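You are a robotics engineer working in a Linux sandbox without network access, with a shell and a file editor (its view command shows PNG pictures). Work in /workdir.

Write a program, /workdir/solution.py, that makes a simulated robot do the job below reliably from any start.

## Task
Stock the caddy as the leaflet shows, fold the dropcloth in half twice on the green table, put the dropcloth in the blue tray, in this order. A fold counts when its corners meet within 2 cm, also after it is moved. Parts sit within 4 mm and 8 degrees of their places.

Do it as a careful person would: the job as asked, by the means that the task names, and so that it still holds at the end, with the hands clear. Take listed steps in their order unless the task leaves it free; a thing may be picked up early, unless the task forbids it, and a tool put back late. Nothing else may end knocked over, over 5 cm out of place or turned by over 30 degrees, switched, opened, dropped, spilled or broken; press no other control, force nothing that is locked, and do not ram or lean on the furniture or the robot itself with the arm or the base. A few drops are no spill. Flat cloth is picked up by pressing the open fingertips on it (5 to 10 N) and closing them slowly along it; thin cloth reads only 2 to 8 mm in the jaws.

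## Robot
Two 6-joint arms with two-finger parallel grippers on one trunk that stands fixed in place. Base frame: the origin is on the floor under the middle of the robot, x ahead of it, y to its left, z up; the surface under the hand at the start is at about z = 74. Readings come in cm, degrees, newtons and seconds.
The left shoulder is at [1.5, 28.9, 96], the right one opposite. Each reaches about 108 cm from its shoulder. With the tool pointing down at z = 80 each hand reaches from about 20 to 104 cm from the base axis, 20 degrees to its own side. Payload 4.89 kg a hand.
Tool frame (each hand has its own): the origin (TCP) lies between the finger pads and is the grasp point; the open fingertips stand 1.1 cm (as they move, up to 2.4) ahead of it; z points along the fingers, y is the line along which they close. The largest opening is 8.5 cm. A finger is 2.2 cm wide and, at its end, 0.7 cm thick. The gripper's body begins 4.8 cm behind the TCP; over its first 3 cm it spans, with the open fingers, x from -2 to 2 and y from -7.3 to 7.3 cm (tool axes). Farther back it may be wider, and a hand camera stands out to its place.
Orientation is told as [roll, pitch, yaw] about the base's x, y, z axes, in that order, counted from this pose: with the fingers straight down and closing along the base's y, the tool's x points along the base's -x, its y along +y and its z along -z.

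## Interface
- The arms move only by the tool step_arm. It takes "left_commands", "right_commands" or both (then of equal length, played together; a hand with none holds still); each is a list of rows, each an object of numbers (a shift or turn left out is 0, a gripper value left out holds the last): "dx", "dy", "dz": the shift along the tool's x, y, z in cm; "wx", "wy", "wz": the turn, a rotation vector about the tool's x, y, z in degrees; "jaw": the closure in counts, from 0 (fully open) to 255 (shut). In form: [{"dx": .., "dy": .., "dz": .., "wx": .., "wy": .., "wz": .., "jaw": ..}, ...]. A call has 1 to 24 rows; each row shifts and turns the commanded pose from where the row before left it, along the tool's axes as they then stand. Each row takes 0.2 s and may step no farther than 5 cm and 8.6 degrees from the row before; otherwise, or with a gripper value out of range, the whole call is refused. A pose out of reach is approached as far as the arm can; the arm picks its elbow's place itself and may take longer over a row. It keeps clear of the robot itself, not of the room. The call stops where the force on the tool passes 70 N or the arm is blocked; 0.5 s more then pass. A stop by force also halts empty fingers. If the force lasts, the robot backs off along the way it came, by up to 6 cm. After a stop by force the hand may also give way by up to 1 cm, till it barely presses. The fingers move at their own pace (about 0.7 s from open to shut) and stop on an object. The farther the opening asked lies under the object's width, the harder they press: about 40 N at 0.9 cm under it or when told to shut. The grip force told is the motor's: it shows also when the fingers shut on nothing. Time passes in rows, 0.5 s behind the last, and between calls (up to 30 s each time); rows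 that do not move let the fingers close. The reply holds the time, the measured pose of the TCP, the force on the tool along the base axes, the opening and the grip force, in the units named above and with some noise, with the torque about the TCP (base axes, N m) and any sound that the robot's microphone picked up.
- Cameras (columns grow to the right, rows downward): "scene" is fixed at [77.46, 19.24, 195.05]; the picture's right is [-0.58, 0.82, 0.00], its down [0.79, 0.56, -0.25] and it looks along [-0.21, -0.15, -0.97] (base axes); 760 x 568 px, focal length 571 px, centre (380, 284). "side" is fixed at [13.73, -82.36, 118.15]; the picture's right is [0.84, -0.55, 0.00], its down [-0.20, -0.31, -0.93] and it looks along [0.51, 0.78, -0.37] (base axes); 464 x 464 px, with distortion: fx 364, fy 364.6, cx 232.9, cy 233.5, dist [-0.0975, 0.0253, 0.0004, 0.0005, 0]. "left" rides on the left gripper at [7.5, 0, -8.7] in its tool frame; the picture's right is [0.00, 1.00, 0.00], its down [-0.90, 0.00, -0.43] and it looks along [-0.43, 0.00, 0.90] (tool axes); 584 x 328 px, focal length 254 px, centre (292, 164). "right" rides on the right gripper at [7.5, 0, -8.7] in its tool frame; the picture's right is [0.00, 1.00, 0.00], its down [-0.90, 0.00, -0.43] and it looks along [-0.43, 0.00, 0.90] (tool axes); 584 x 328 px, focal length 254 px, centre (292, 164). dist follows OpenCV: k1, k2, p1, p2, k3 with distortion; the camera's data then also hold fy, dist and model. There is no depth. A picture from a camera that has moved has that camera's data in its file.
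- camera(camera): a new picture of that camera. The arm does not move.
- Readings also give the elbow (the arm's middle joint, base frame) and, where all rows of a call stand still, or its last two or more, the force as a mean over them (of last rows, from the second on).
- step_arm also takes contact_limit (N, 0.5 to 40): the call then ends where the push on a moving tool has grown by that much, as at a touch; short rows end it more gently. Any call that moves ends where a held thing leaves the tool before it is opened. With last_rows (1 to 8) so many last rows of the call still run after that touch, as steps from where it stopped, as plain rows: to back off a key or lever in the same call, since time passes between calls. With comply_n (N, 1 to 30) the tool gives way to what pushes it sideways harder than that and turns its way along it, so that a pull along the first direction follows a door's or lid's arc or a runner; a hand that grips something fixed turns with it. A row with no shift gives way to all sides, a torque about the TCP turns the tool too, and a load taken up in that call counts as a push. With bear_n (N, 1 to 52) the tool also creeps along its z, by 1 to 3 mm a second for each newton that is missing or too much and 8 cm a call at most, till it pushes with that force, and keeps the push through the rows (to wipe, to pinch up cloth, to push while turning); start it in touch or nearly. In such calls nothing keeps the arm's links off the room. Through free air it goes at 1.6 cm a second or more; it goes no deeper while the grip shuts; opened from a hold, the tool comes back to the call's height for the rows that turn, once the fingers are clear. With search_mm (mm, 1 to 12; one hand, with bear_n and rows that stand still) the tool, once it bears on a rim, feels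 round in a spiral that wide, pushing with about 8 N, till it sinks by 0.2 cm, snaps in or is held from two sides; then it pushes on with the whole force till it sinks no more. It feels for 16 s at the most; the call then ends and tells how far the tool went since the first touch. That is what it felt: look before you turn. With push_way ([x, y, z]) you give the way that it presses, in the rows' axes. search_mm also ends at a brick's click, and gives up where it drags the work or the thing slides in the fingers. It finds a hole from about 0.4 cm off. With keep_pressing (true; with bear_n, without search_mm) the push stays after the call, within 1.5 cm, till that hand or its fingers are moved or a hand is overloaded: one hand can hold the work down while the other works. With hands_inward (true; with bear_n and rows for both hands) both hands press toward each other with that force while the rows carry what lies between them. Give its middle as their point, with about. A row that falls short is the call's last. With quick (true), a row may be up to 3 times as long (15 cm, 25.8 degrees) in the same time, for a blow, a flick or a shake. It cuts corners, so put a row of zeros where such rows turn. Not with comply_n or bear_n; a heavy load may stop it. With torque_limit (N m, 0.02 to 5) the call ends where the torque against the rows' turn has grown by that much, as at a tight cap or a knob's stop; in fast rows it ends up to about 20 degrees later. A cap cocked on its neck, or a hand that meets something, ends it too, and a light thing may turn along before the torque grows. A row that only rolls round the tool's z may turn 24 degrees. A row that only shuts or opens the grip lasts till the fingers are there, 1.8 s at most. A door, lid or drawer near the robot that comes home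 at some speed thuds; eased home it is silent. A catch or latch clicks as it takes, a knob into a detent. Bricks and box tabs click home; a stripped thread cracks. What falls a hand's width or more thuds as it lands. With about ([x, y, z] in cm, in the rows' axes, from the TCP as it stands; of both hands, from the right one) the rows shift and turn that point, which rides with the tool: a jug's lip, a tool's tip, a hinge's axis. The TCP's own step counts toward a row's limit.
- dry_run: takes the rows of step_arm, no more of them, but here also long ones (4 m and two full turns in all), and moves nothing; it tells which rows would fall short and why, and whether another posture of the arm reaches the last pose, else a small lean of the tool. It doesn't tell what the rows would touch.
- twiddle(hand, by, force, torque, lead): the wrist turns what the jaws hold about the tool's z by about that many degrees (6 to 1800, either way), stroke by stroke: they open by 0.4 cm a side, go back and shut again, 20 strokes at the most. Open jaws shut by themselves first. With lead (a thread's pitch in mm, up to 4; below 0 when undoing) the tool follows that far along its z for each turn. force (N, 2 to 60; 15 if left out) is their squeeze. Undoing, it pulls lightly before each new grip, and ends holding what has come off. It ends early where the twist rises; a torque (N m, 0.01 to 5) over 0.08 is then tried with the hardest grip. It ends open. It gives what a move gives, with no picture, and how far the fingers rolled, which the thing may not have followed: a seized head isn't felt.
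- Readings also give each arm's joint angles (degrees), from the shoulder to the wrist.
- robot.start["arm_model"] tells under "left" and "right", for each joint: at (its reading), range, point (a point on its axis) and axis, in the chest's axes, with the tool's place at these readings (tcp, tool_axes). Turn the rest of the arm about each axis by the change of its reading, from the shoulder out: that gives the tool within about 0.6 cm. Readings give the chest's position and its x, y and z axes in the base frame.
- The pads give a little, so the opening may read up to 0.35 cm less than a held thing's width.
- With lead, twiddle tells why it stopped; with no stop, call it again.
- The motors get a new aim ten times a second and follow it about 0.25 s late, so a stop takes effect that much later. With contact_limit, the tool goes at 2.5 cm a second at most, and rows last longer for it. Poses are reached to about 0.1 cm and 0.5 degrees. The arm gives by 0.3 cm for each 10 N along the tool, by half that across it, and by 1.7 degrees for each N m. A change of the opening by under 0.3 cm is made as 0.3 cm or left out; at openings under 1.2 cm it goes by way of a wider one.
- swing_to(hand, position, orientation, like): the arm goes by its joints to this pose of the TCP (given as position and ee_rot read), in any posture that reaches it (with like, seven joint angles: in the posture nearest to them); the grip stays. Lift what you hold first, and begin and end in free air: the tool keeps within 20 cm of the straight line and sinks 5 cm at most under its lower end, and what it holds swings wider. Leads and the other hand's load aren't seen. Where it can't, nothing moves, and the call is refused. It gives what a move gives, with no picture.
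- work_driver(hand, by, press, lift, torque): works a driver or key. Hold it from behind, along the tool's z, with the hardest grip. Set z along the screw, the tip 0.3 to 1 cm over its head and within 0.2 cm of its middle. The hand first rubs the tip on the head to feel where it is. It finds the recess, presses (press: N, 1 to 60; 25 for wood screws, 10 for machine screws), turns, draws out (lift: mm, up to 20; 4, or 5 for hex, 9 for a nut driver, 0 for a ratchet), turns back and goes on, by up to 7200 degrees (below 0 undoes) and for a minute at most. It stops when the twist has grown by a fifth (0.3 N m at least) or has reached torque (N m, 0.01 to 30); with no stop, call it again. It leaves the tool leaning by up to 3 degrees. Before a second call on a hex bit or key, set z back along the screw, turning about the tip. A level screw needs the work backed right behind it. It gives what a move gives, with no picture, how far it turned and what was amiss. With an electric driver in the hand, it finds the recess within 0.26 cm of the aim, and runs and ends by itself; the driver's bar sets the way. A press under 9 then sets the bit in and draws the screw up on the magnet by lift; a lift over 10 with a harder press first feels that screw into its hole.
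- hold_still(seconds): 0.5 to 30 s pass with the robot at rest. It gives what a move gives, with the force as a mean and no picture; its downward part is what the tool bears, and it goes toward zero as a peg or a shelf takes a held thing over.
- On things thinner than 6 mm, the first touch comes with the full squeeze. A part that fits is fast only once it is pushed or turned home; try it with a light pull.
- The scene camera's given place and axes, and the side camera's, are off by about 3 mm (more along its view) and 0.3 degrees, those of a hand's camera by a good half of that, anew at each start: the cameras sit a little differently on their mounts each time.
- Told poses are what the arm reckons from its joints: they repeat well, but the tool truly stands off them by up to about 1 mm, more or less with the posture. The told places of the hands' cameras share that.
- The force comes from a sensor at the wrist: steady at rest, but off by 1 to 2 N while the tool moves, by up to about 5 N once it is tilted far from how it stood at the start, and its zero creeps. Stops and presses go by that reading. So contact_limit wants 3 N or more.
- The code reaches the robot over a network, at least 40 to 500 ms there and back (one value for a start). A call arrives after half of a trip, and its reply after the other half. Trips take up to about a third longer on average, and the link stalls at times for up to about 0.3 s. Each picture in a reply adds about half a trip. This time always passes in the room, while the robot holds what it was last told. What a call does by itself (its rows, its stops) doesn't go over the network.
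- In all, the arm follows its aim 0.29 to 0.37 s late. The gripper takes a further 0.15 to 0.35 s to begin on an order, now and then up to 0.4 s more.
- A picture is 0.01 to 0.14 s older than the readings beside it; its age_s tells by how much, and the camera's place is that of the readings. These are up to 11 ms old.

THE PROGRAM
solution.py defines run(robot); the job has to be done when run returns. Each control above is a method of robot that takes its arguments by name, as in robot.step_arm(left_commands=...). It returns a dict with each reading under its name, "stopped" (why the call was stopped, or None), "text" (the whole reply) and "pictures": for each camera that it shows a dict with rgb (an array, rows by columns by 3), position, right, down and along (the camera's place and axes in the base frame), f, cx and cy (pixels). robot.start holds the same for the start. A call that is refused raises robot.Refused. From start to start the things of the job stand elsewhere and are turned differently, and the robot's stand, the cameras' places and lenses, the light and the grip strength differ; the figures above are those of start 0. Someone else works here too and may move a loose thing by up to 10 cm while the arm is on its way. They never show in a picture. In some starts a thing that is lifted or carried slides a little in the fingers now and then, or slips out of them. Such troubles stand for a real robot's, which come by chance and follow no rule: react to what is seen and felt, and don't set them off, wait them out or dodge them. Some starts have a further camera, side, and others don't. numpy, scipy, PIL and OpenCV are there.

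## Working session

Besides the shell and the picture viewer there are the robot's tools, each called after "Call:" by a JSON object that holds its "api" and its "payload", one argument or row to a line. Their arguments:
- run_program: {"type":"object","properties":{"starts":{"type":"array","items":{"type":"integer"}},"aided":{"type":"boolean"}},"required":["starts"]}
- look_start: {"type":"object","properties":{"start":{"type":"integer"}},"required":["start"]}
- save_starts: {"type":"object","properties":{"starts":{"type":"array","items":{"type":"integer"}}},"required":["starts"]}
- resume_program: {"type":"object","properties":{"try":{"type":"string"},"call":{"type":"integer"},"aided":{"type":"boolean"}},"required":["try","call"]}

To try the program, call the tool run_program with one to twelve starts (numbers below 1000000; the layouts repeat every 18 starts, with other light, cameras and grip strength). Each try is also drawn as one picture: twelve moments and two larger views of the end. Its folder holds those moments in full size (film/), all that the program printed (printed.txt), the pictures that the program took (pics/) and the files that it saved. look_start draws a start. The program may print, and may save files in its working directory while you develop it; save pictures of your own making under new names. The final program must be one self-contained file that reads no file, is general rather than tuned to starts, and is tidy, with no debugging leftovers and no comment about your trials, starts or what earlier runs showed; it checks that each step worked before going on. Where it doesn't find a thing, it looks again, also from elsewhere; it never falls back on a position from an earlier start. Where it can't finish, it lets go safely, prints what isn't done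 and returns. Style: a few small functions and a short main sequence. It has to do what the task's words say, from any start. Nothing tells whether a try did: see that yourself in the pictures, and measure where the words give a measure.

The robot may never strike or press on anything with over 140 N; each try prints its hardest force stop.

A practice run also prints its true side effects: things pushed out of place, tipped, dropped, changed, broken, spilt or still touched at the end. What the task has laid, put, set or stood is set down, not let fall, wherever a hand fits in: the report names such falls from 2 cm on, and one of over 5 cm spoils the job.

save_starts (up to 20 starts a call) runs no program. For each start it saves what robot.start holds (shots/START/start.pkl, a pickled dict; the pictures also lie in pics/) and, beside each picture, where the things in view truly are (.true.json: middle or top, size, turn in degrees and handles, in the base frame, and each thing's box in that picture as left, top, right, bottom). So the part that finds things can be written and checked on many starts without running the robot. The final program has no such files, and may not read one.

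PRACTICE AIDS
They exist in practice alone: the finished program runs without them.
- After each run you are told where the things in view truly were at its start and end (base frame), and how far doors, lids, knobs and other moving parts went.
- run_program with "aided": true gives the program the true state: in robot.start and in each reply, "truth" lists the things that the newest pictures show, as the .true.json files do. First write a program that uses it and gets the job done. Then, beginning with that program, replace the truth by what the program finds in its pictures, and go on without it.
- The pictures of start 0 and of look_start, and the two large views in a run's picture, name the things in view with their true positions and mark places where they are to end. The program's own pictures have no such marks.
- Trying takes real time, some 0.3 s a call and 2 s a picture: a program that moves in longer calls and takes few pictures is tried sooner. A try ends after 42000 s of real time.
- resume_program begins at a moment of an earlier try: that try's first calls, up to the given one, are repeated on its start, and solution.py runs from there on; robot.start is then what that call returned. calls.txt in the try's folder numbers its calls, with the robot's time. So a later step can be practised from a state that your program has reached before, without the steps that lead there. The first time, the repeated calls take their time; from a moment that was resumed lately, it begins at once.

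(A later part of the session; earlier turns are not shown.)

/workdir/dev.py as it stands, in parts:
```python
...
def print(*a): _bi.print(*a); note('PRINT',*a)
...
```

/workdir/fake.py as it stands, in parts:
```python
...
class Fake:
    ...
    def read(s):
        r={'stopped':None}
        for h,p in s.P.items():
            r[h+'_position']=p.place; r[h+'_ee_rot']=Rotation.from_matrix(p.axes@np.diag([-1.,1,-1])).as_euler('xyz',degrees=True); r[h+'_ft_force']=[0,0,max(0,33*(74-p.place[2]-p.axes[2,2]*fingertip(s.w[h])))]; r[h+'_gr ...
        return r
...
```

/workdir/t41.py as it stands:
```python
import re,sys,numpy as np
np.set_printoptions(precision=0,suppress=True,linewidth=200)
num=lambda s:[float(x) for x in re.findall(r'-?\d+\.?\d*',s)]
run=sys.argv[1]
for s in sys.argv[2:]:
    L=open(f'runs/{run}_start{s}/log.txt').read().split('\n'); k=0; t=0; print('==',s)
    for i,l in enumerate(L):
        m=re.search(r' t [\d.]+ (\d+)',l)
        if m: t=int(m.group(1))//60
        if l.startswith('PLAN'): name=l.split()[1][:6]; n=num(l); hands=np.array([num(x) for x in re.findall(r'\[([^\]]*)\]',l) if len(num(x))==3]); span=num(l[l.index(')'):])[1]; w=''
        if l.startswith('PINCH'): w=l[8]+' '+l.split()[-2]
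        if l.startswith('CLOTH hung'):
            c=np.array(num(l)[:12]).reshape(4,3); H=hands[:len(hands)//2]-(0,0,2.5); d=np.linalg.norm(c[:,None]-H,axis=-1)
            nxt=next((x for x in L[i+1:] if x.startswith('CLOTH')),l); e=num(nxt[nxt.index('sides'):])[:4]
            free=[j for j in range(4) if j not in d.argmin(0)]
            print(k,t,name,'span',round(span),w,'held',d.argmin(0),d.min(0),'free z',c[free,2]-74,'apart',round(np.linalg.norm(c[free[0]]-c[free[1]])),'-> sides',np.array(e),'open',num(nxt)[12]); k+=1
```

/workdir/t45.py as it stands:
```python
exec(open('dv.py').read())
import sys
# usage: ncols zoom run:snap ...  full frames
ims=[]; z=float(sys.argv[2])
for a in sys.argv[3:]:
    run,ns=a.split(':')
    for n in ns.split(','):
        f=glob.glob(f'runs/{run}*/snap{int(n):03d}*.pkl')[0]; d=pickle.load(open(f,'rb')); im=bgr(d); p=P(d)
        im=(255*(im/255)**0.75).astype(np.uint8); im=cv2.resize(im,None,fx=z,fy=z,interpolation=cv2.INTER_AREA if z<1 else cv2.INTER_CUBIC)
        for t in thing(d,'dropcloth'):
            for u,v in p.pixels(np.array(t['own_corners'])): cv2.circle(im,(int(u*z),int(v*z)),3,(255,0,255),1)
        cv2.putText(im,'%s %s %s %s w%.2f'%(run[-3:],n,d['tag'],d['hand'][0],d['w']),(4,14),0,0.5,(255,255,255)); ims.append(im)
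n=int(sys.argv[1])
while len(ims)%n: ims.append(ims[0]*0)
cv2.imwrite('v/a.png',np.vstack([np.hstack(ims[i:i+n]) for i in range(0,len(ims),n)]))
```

View /workdir/v/a.png

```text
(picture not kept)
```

```bash
cd /workdir; python3 t32.py 017 0-7 0.28 97 98 101 103 105 107; python3 t41.py 017 91 92 93 94 95 96 97 98 101 103 105 107
```

```text
== 91
0 29 traili span 0 l 0.39 held [3] [4.] free z [31.  9. 21.] apart 22 -> sides [18. 13. 30. 25.] open 0.37
1 44 spread span 40 r 0.28 held [3 1] [4. 2.] free z [27. 16.] apart 16 -> sides [21. 29. 36. 21.] open 0.44
2 53 spread span 27 l 0.20 held [1 2] [3. 2.] free z [2. 4.] apart 29 -> sides [42. 32. 33. 30.] open 0.78
3 63 spread span 50 r 0.25 held [2 0] [2. 2.] free z [19. 14.] apart 20 -> sides [36. 25. 48. 31.] open 0.52
4 74 spread span 29 l 0.25 held [0 3] [2. 2.] free z [4. 5.] apart 32 -> sides [37. 33. 42. 32.] open 0.84
5 85 first_ span 32 l 0.25 held [2 1] [2. 3.] free z [6. 2.] apart 35 -> sides [26. 34. 31. 34.] open 0.55
== 92
0 24 traili span 0 l 0.35 held [3] [4.] free z [30. 13. 20.] apart 19 -> sides [ 6. 24. 28. 24.] open 0.28
1 33 spread span 34 r 0.35 held [3 1] [4. 4.] free z [25. 21.] apart 10 -> sides [23. 23. 37. 27.] open 0.37
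2 43 spread span 28 l 0.45 held [1 0] [4. 7.] free z [41. 29.] apart 14 -> sides [30. 30.  1.  7.] open 0.31
3 54 traili span 0 l 1.01 held [3] [4.] free z [28. 36. 58.] apart 9 -> sides [ 4. 20.  8. 22.] open 0.21
4 64 spread span 26 r 0.24 held [2 1] [ 5. 14.] free z [24. 10.] apart 14 -> sides [15. 30. 45. 15.] open 0.57
5 73 spread span 34 l 0.21 held [1 3] [14.  2.] free z [29. 18.] apart 21 -> sides [29. 17. 40. 23.] open 0.43
6 82 spread span 36 r 0.28 held [3 2] [3. 2.] free z [37. 25.] apart 21 -> sides [16. 17. 36. 27.] open 0.31
== 93
0 26 traili span 0 l 0.28 held [3] [6.] free z [30.  8. 21.] apart 21 -> sides [18. 13. 23. 17.] open 0.3
1 35 spread span 38 r 0.28 held [3 1] [6. 8.] free z [13. 34.] apart 41 -> sides [38.  8. 35. 22.] open 0.49
2 44 spread span 41 l 0.40 held [1 0] [9. 1.] free z [38. 16.] apart 38 -> sides [41. 11. 32. 21.] open 0.37
3 56 traili span 0 l 0.35 held [3] [5.] free z [36. 14. 22.] apart 25 -> sides [30. 16. 26. 16.] open 0.29
4 66 spread span 38 r 0.25 held [3 1] [6. 2.] free z [18. 17.] apart 24 -> sides [35. 30. 28. 11.] open 0.42
5 74 spread span 26 l 0.25 held [1 2] [2. 0.] free z [5. 5.] apart 24 -> sides [39. 29. 39. 24.] open 0.74
6 84 spread span 47 r 0.20 held [2 0] [1. 2.] free z [18. 16.] apart 27 -> sides [41. 20. 40. 24.] open 0.49
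7 92 spread span 24 l 0.25 held [0 3] [2. 2.] free z [4. 5.] apart 31 -> sides [40. 35. 43. 25.] open 0.82
== 94
0 34 traili span 0 l 0.32 held [2] [14.] free z [21. 22. 39.] apart 12 -> sides [14. 31.  9. 21.] open 0.22
1 41 spread span 31 r 0.20 held [2 1] [16.  7.] free z [15. 29.] apart 20 -> sides [31. 25. 16. 23.] open 0.52
2 57 spread span 34 l 0.15 held [1 0] [8. 4.] free z [25. 18.] apart 39 -> sides [33. 17. 36. 24.] open 0.61
3 71 traili span 0 l 0.41 held [0] [3.] free z [23. 11. 36.] apart 13 -> sides [33. 13. 25. 24.] open 0.28
4 81 spread span 39 r 0.41 held [0 2] [4. 2.] free z [35. 34.] apart 14 -> sides [33.  8. 20. 22.] open 0.23
== 95
0 31 traili span 0 l 0.32 held [3] [4.] free z [28.  9. 23.] apart 20 -> sides [17. 17. 26. 24.] open 0.32
1 41 spread span 38 r 0.23 held [3 1] [4. 1.] free z [34. 17.] apart 18 -> sides [11. 31. 34. 30.] open 0.56
2 51 spread span 29 l 0.21 held [1 2] [1. 1.] free z [5. 5.] apart 35 -> sides [38. 30. 42. 35.] open 0.85
3 65 first_ span 32 l 0.27 held [3 0] [2. 3.] free z [2. 1.] apart 35 -> sides [28. 35. 30. 35.] open 0.58
4 73 second span 22 l 0.23 held [1 0] [ 2. 16.] free z [0. 1.] apart 7 -> sides [ 8. 16.  7. 17.] open 0.27
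== 96
0 27 traili span 0 l 0.15 held [3] [7.] free z [25.  9. 24.] apart 21 -> sides [24. 29. 17. 22.] open 0.33
1 37 spread span 44 r 0.25 held [3 1] [6. 2.] free z [10. 20.] apart 23 -> sides [47. 22. 25. 29.] open 0.63
2 45 spread span 44 l 0.21 held [1 0] [2. 3.] free z [14.  9.] apart 47 -> sides [46. 16. 44. 29.] open 0.76
3 55 spread span 29 r 0.29 held [0 3] [3. 2.] free z [6. 6.] apart 29 -> sides [29. 31. 41. 24.] open 0.72
4 66 spread span 43 l 0.40 held [3 1] [2. 4.] free z [21. 19.] apart 29 -> sides [36. 25. 37. 10.] open 0.41
5 75 spread span 32 r 0.36 held [1 0] [ 4. 11.] free z [33. 35.] apart 16 -> sides [40. 28. 16. 11.] open 0.33
6 87 spread span 33 l 0.32 held [0 1] [11.  3.] free z [33. 33.] apart 18 -> sides [39. 25. 17. 10.] open 0.31
== 97
0 24 traili span 0 l 0.59 held [3] [4.] free z [31. 10. 23.] apart 22 -> sides [22. 15. 35. 28.] open 0.33
1 31 spread span 44 r 0.27 held [3 1] [4. 2.] free z [16. 17.] apart 15 -> sides [35. 21. 34. 17.] open 0.38
2 41 spread span 21 l 0.41 held [1 2] [2. 2.] free z [37. 17.] apart 21 -> sides [35. 26. 24. 13.] open 0.27
3 54 traili span 0 l 0.41 held [3] [3.] free z [57. 22. 14.] apart 38 -> sides [34.  7. 38.  9.] open 0.29
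4 63 spread span 36 r 0.24 held [3 2] [3. 6.] free z [50. 32.] apart 38 -> sides [30. 14. 44. 10.] open 0.25
5 74 spread span 36 l 0.32 held [2 0] [ 6. 11.] free z [33. 34.] apart 40 -> sides [44. 10. 38.  9.] open 0.33
== 98
0 26 traili span 0 l 0.28 held [3] [6.] free z [30. 12. 22.] apart 20 -> sides [10.  6. 25. 21.] open 0.25
1 35 spread span 36 r 0.20 held [3 1] [6. 4.] free z [43. 48.] apart 10 -> sides [11.  5. 29. 20.] open 0.3
2 47 spread span 40 l 0.28 held [1 3] [4. 8.] free z [34. 39.] apart 11 -> sides [15.  7. 29. 20.] open 0.32
3 58 spread span 41 r 0.28 held [3 1] [8. 4.] free z [15. 18.] apart 22 -> sides [39. 27. 33. 21.] open 0.5
4 67 spread span 27 l 0.24 held [1 2] [4. 2.] free z [9. 3.] apart 33 -> sides [36. 27. 44. 35.] open 0.83
5 77 first_ span 31 l 0.24 held [3 0] [3. 3.] free z [3. 2.] apart 33 -> sides [29. 35. 30. 35.] open 0.58
== 101
0 31 traili span 0 l 0.24 held [3] [7.] free z [31.  9. 20.] apart 22 -> sides [27. 10. 30. 14.] open 0.37
1 40 spread span 41 r 0.24 held [3 1] [7. 1.] free z [15. 17.] apart 25 -> sides [48. 14. 35. 30.] open 0.54
2 48 spread span 45 l 0.20 held [1 0] [1. 2.] free z [13. 11.] apart 50 -> sides [47. 14. 50. 27.] open 0.77
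3 57 spread span 25 r 0.20 held [0 3] [1. 2.] free z [5. 3.] apart 23 -> sides [31. 24. 41. 25.] open 0.66
4 66 spread span 43 l 0.24 held [3 1] [2. 8.] free z [14. 21.] apart 38 -> sides [40. 17. 44. 19.] open 0.47
5 76 spread span 38 r 0.20 held [1 0] [9. 3.] free z [24. 23.] apart 27 -> sides [40. 18. 24. 13.] open 0.37
6 85 spread span 33 l 0.20 held [0 2] [3. 1.] free z [22. 20.] apart 31 -> sides [43. 27. 40. 25.] open 0.45
7 96 spread span 39 r 0.24 held [2 3] [1. 5.] free z [20. 20.] apart 24 -> sides [28. 30. 43. 10.] open 0.39
8 107 spread span 30 l 0.36 held [3 1] [5. 2.] free z [26. 24.] apart 35 -> sides [43. 26. 41. 23.] open 0.25
== 103
0 27 traili span 0 l 0.32 held [3] [3.] free z [30.  9. 23.] apart 23 -> sides [27. 20. 28. 25.] open 0.28
1 37 spread span 43 r 0.40 held [3 1] [3. 4.] free z [13. 24.] apart 28 -> sides [42. 13. 39. 28.] open 0.49
2 45 spread span 41 l 0.24 held [1 0] [4. 1.] free z [22. 12.] apart 44 -> sides [42.  9. 48. 26.] open 0.59
3 54 spread span 24 r 0.24 held [0 3] [1. 2.] free z [8. 6.] apart 15 -> sides [33. 19. 40. 22.] open 0.59
4 63 spread span 41 l 0.32 held [3 1] [2. 1.] free z [16. 25.] apart 32 -> sides [34. 18. 34.  9.] open 0.39
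5 74 spread span 33 r 0.44 held [1 0] [1. 4.] free z [36. 27.] apart 25 -> sides [34. 18. 22. 17.] open 0.33
6 87 spread span 28 l 0.20 held [0 2] [4. 1.] free z [21. 26.] apart 33 -> sides [39. 27. 39. 21.] open 0.43
7 95 spread span 24 r 0.24 held [2 1] [0. 2.] free z [4. 7.] apart 18 -> sides [42. 21. 29. 22.] open 0.65
8 105 spread span 42 l 0.48 held [1 3] [2. 4.] free z [20. 16.] apart 34 -> sides [44. 25. 41. 18.] open 0.21
== 105
0 30 traili span 0 l 0.27 held [3] [8.] free z [30. 10. 21.] apart 21 -> sides [17. 17. 25. 16.] open 0.37
1 39 spread span 38 r 0.24 held [3 1] [7. 2.] free z [22. 16.] apart 15 -> sides [20. 27. 38. 22.] open 0.38
2 51 spread span 26 l 0.24 held [1 2] [2. 2.] free z [7. 4.] apart 33 -> sides [38. 28. 43. 36.] open 0.84
3 61 first_ span 31 l 0.27 held [3 0] [3. 3.] free z [2. 1.] apart 33 -> sides [28. 32. 29. 35.] open 0.58
== 107
0 25 traili span 0 l 0.40 held [3] [4.] free z [30. 11. 20.] apart 20 -> sides [12. 10. 33. 23.] open 0.28
1 34 spread span 36 r 0.45 held [3 1] [4. 4.] free z [32. 52.] apart 28 -> sides [20.  9. 36. 19.] open 0.26
2 45 spread span 25 l 0.28 held [1 0] [4. 7.] free z [52. 21.] apart 35 -> sides [23. 10. 22. 20.] open 0.28
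3 55 spread span 22 r 0.25 held [0 3] [5. 2.] free z [18.  8.] apart 18 -> sides [17. 22. 38. 19.] open 0.43
4 65 spread span 35 l 0.25 held [3 2] [2. 2.] free z [26. 20.] apart 31 -> sides [34. 28. 35. 15.] open 0.53
5 74 spread span 32 r 0.20 held [2 0] [ 2. 22.] free z [28. 16.] apart 17 -> sides [13. 32. 45. 10.] open 0.43
6 83 spread span 26 l 0.28 held [0 3] [19.  2.] free z [36. 18.] apart 29 -> sides [17. 28. 38. 26.] open 0.33
7 93 spread span 34 r 0.40 held [3 2] [2. 4.] free z [49. 28.] apart 23 -> sides [22. 16. 39. 32.] open 0.33
```

View /workdir/v/a.png

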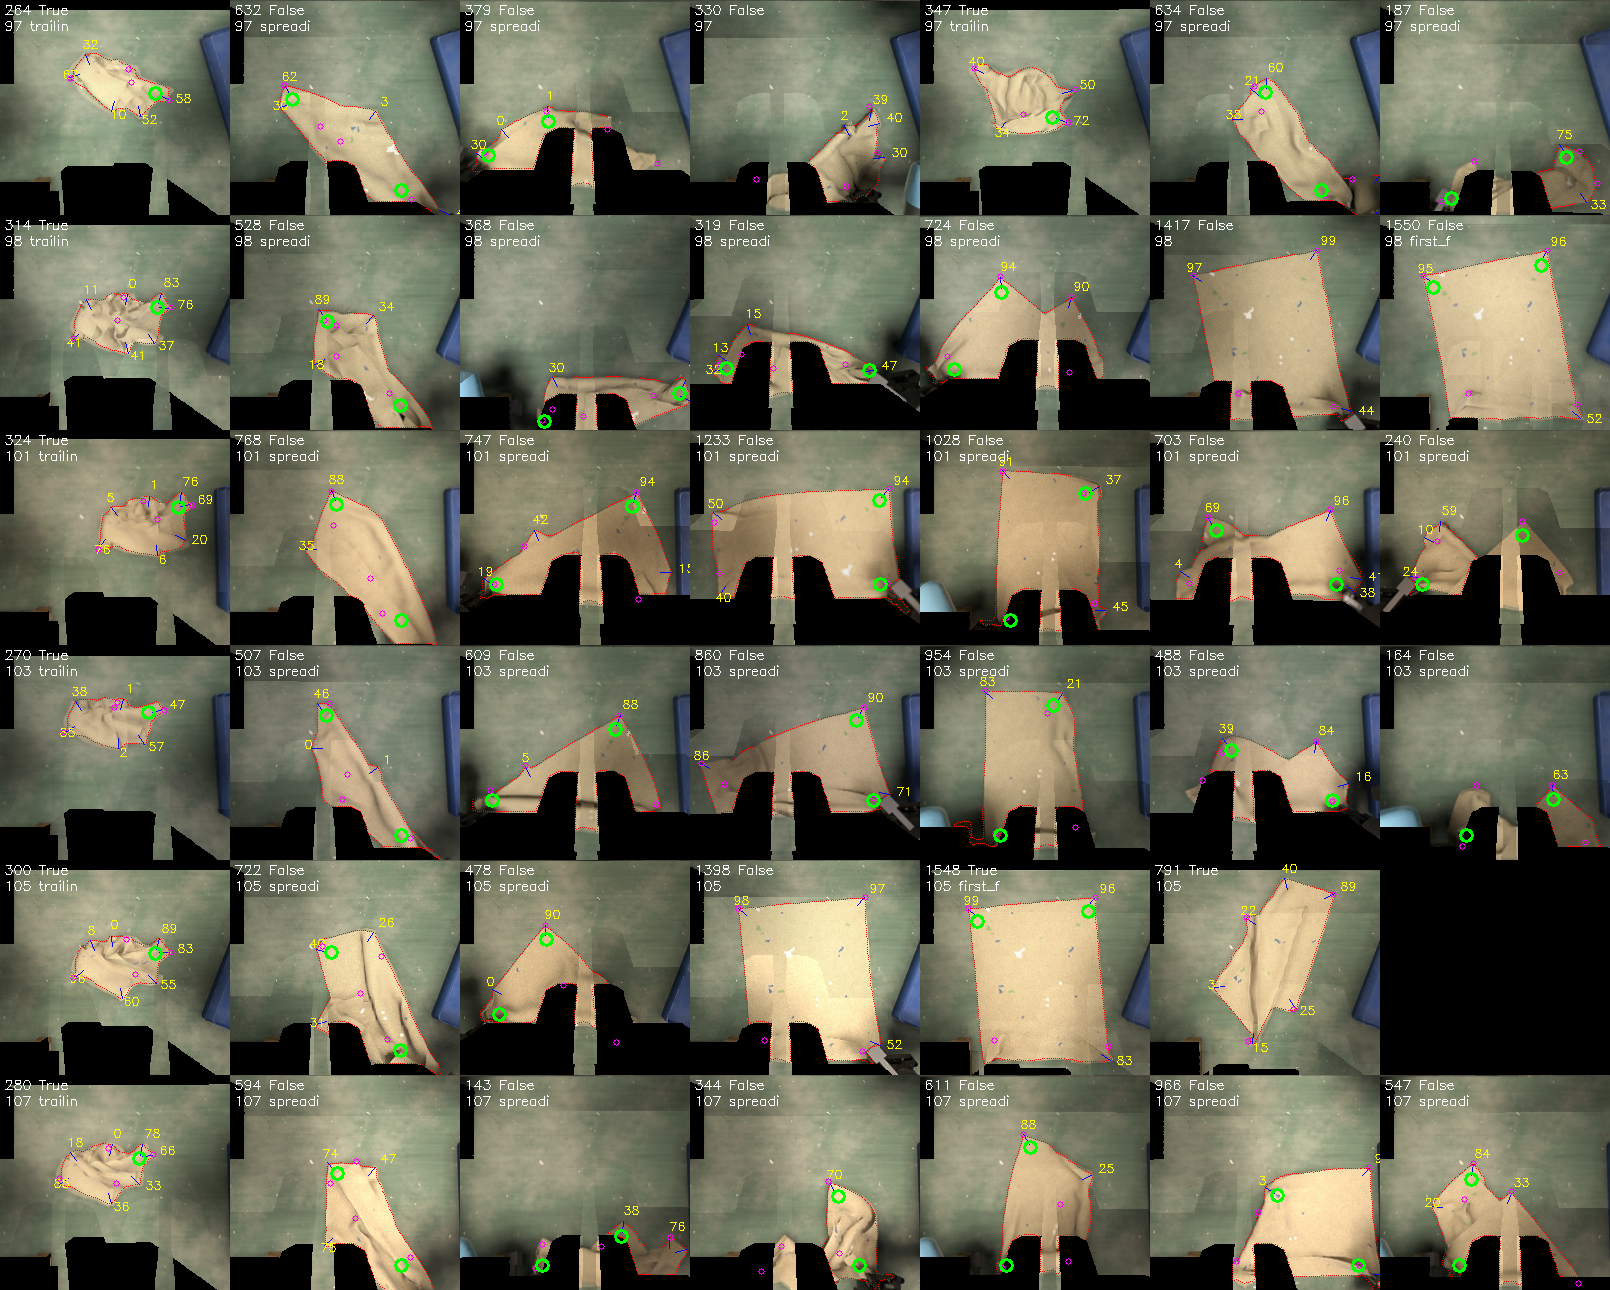

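```bash
cd /workdir && cat > t47.py <<'E'
import re,sys
run=sys.argv[1]
for s in sys.argv[2:]:
    L=open(f'runs/{run}_start{s}/log.txt').read().split('\n'); k=0
    for i,l in enumerate(L):
        if l.startswith('PLAN'): span=l[l.index(')'):].split()[2]
        if l.startswith('CLOTH hung'):
            sn=[x.split()[1] for x in L[i-3:i] if x.startswith('  snap')]
            F=[re.search(r'F (\[[^\]]*\])',x).group(1) for x in L[i-5:i] if x.startswith('  > lead')][-2:]
            print(s,k,span,sn,F); k+=1
E
python3 t47.py 017 98 107 97 92 101 103 95 | cut -c1-110; grep -h -A3 -i "stretch" runs/012_start19/log.txt | head -30 | cut -c1-220
```

```text
98 0 0.00 ['49'] ['[-0.3, -0.6, -1.1]']
98 1 35.65 ['52'] ['[0.0, -0.8, -0.5]', '[-0.9, 0.6, 0.0]']
98 2 40.03 ['55'] ['[0.2, -0.8, -0.7]', '[0.1, -0.4, -0.6]']
98 3 41.38 ['58'] ['[0.1, -1.9, -0.2]', '[-0.2, 0.2, -0.3]']
98 4 26.85 ['61'] ['[-0.5, 1.3, -0.3]', '[-0.1, -3.1, -0.2]']
98 5 31.07 ['78', '79'] ['[-0.1, -0.5, -0.8]', '[-2.8, -2.8, 1.0]']
107 0 0.00 ['49'] ['[0.8, 0.2, -1.9]']
107 1 35.80 ['52'] ['[0.3, -4.4, -1.2]', '[0.5, 4.8, -0.1]']
107 2 25.28 ['55'] ['[0.4, 0.4, 0.9]', '[0.4, -1.3, -1.1]']
107 3 21.98 ['58'] ['[0.2, -0.6, -1.1]', '[1.2, -0.1, 0.7]']
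107 4 35.12 ['61'] ['[0.2, -0.7, 0.8]', '[0.7, 0.2, -0.7]']
107 5 31.50 ['64'] ['[0.8, -0.2, -1.3]', '[1.7, -0.1, 0.8]']
107 6 25.98 ['67'] ['[0.6, 0.2, 0.7]', '[0.6, -0.4, -1.0]']
107 7 34.50 ['70'] ['[0.7, -1.5, -1.8]', '[1.0, 1.8, 0.6]']
97 0 0.00 ['50'] ['[0.2, -0.1, -1.2]']
97 1 43.55 ['53'] ['[-0.2, -1.2, -0.9]', '[0.1, 2.0, -0.6]']
97 2 21.01 ['56'] ['[0.2, 2.5, -0.3]', '[0.8, -1.6, -0.4]']
97 3 0.00 ['61'] ['[0.6, 0.5, -0.6]']
97 4 35.90 ['64'] ['[-0.1, -0.2, -0.5]', '[-0.3, 1.0, -0.4]']
97 5 35.63 ['67'] ['[-0.5, 0.6, -0.4]', '[-0.3, 0.7, -0.9]']
92 0 0.00 ['49'] ['[-0.8, 0.6, -0.2]']
92 1 33.71 ['52'] ['[0.3, -0.6, -0.6]', '[0.5, -0.2, 0.1]']
92 2 27.52 ['55'] ['[-2.2, 10.9, -0.1]', '[3.2, -11.5, 0.2]']
92 3 0.00 ['60'] ['[0.2, -0.1, -0.3]']
92 4 25.53 ['63'] ['[0.7, -0.7, 0.2]', '[0.2, 0.2, -0.6]']
92 5 33.88 ['66'] ['[0.4, 0.3, -0.4]', '[0.5, -0.6, -0.5]']
92 6 36.32 ['69'] ['[0.2, -0.8, -0.2]', '[0.2, 0.3, -0.8]']
101 0 0.00 ['56'] ['[0.9, 0.2, -0.4]']
101 1 41.17 ['59'] ['[1.5, -0.3, 0.1]', '[-0.4, 0.8, -0.9]']
101 2 44.98 ['62'] ['[0.1, 10.9, -0.9]', '[1.1, -10.1, -0.4]']
101 3 25.04 ['65'] ['[0.7, -2.4, -0.4]', '[-0.6, 3.5, -0.9]']
101 4 42.61 ['68'] ['[-0.5, 0.7, -0.3]', '[1.6, 0.2, 0.1]']
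101 5 38.26 ['71'] ['[1.0, -0.4, -0.2]', '[-0.8, 0.9, -1.0]']
101 6 32.84 ['74'] ['[-0.1, 0.1, -0.8]', '[0.9, 0.1, -0.1]']
101 7 38.60 ['77'] ['[1.1, 0.2, -0.3]', '[-0.3, 1.2, -0.6]']
101 8 30.00 ['80'] ['[-0.2, 0.0, -0.5]', '[0.9, 0.1, 0.3]']
103 0 0.00 ['55'] ['[0.2, -0.2, 0.0]']
103 1 43.19 ['58'] ['[0.8, -1.6, -0.5]', '[0.7, 1.6, 1.4]']
103 2 40.96 ['61'] ['[0.4, 0.7, 2.1]', '[0.7, -1.4, -0.4]']
103 3 24.30 ['64'] ['[0.1, -6.4, 0.2]', '[-0.3, 5.7, 0.8]']
103 4 40.66 ['67'] ['[0.7, 1.3, 0.8]', '[0.4, -1.4, -0.3]']
103 5 32.94 ['70'] ['[0.6, -1.5, -0.3]', '[-0.5, 1.5, 0.2]']
103 6 27.74 ['73'] ['[-0.2, 0.4, 0.6]', '[0.5, -0.4, 0.0]']
103 7 24.40 ['76'] ['[0.3, -2.3, -0.2]', '[0.3, 2.2, 0.7]']
103 8 42.27 ['79'] ['[0.0, 0.8, 1.7]', '[-0.1, -1.1, -0.2]']
95 0 0.00 ['50'] ['[0.7, 1.8, -0.1]']
95 1 37.94 ['53'] ['[1.5, 1.8, 0.0]', '[0.0, -0.1, 0.2]']
95 2 28.57 ['56'] ['[-0.2, 11.4, -0.3]', '[1.5, -9.1, -0.1]']
95 3 31.65 ['67', '68'] ['[0.9, 2.5, -0.1]', '[0.6, -0.7, 0.3]']
95 4 22.01 ['82', '83'] ['[0.9, 1.6, 0.4]', '[0.7, 0.5, -0.1]']
```

```bash
cd /workdir && python3 t45.py 3 0.9 017_start98:52,55,58 017_start107:52 017_start97:53 017_start95:53 017_start101:65 017_start103:64 017_start95:56
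```

```text
(no output)
```

View /workdir/v/a.png

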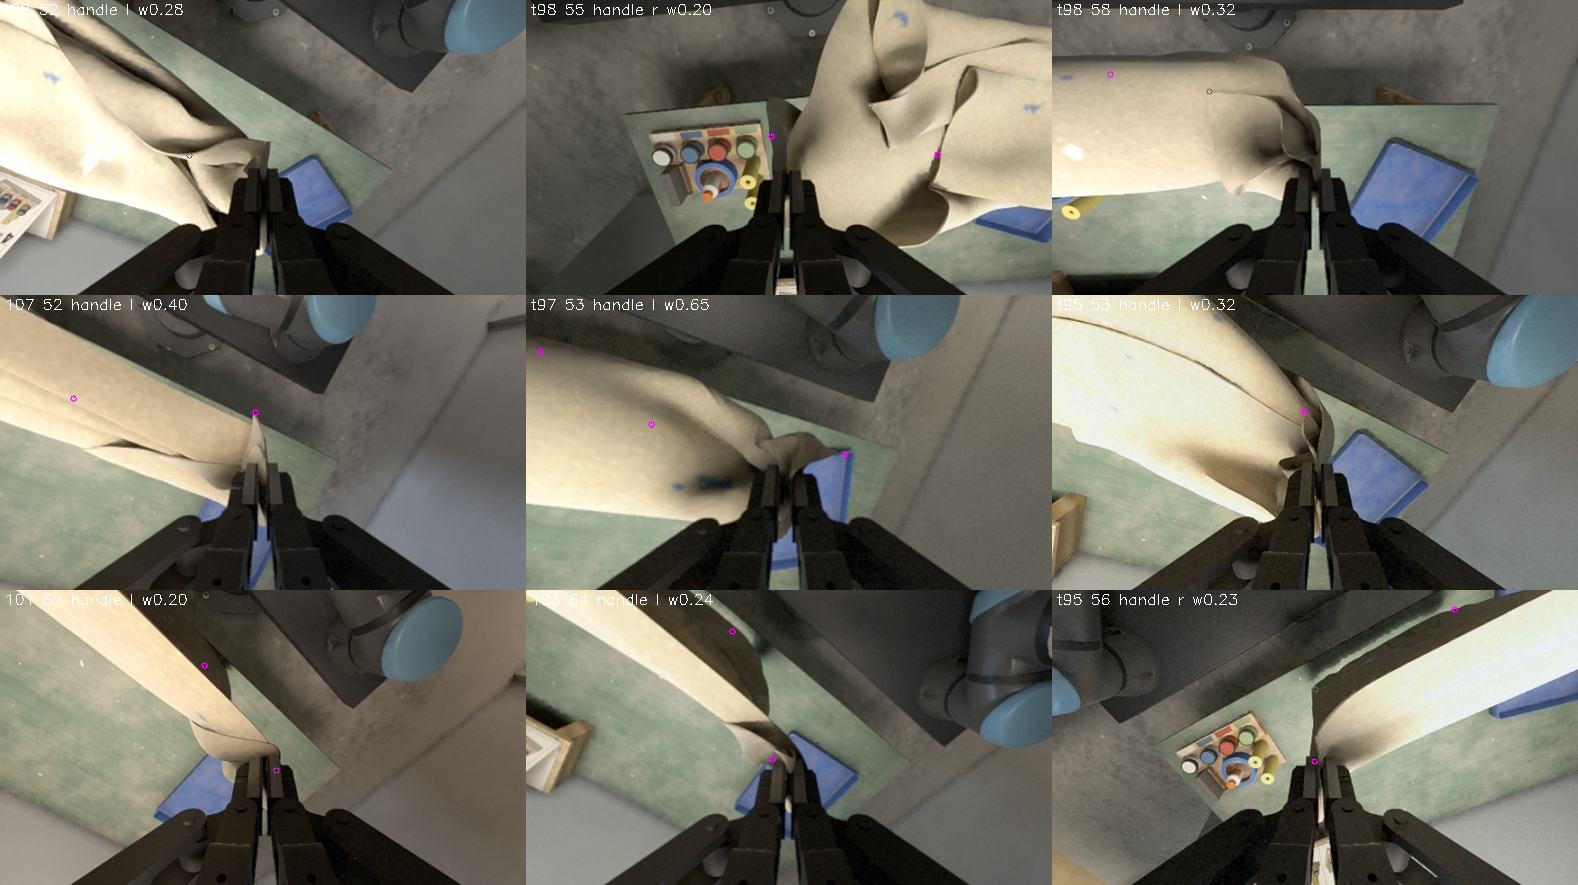

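```bash
cd /workdir && ls runs/021*/ | head -30; cat runs/021*/printed.txt | tail -12 | cut -c1-200; python3 t45.py 2 1.3 021:7,8,9,10
```

```text
calls.txt
film
film.png
log.txt
pics
printed.txt
snap001_take_hold2.pkl
snap002_take_hold2.pkl
snap003_take_hold2.pkl
snap004_carry_test.pkl
snap005_carry_test.pkl
snap006_carry_test.pkl
snap007_carry_test.pkl
snap008_carry_test.pkl
snap009_look_down.pkl
solution.py
pressed z 75.75 F 10.6
closed w 1.24 g 41 F 13.9 
lifted w 0.67 (34.1 -20.3 0.1) (33.1 -19.4 0.1) (33.1 -20.1 0.2) (33.0 -20.2 0.5) nearest [1.02 0.71 0.33 0.33] max 1.3
drawn (33.3 -12.1 0.1) (32.4 -11.2 0.1) (32.3 -11.7 0.2) (32.3 -11.8 0.6) nearest [1.08 0.52 0.41 0.41] max 1.3
at -16 (34.7 16.1 0.1) (33.9 17.1 0.1) (33.8 16.7 0.2) (33.7 16.6 0.6) nearest [1.09 0.42 0.42 0.42] max 1.3
at -8 (35.5 24.0 0.1) (34.8 25.0 0.1) (34.6 24.6 0.2) (34.5 24.6 0.6) nearest [1.09 0.46 0.41 0.41] max 1.3
at 3 (36.9 35.5 0.8) (35.9 36.0 3.8) (35.6 36.2 4.0) (35.6 35.9 4.3) nearest [3.2  0.41 0.41 0.42] max 3.8
at 7 (37.1 38.7 2.7) (36.1 39.4 1.1) (35.8 39.5 1.2) (36.1 39.4 1.7) nearest [1.58 0.33 0.33 0.59] max 2.1
C (37.1 38.7 2.7) (36.1 39.4 1.1) (35.8 39.5 1.2) (36.1 39.4 1.6) nearest [1.64 0.33 0.33 0.5 ] max 2.1Traceback (most recent call last):
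  File "/workdir/t45.py", line 8, in <module>
    f=glob.glob(f'runs/{run}*/snap{int(n):03d}*.pkl')[0]; d=pickle.load(open(f,'rb')); im=bgr(d); p=P(d)
      ~~~~~~~~~~~~~~~~~~~~~~~~~~~~~~~~~~~~~~~~~~~~~~~^^^
IndexError: list index out of range
```

View /workdir/v/a.png

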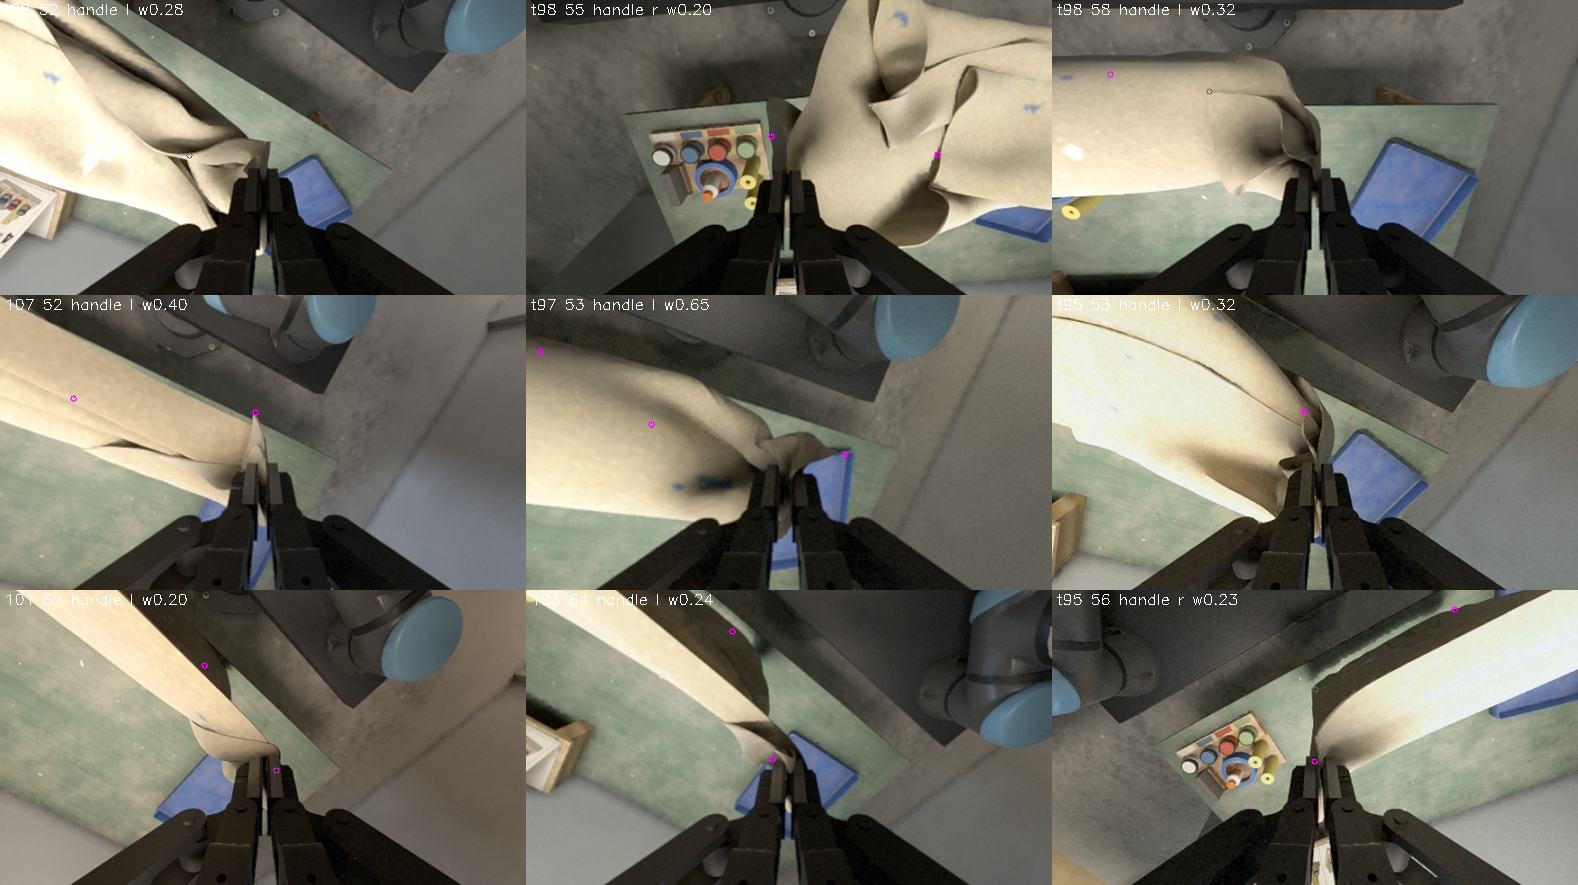

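```bash
cd /workdir && python3 t45.py 2 1.3 021:4,6,8,9
```

```text
(no output)
```

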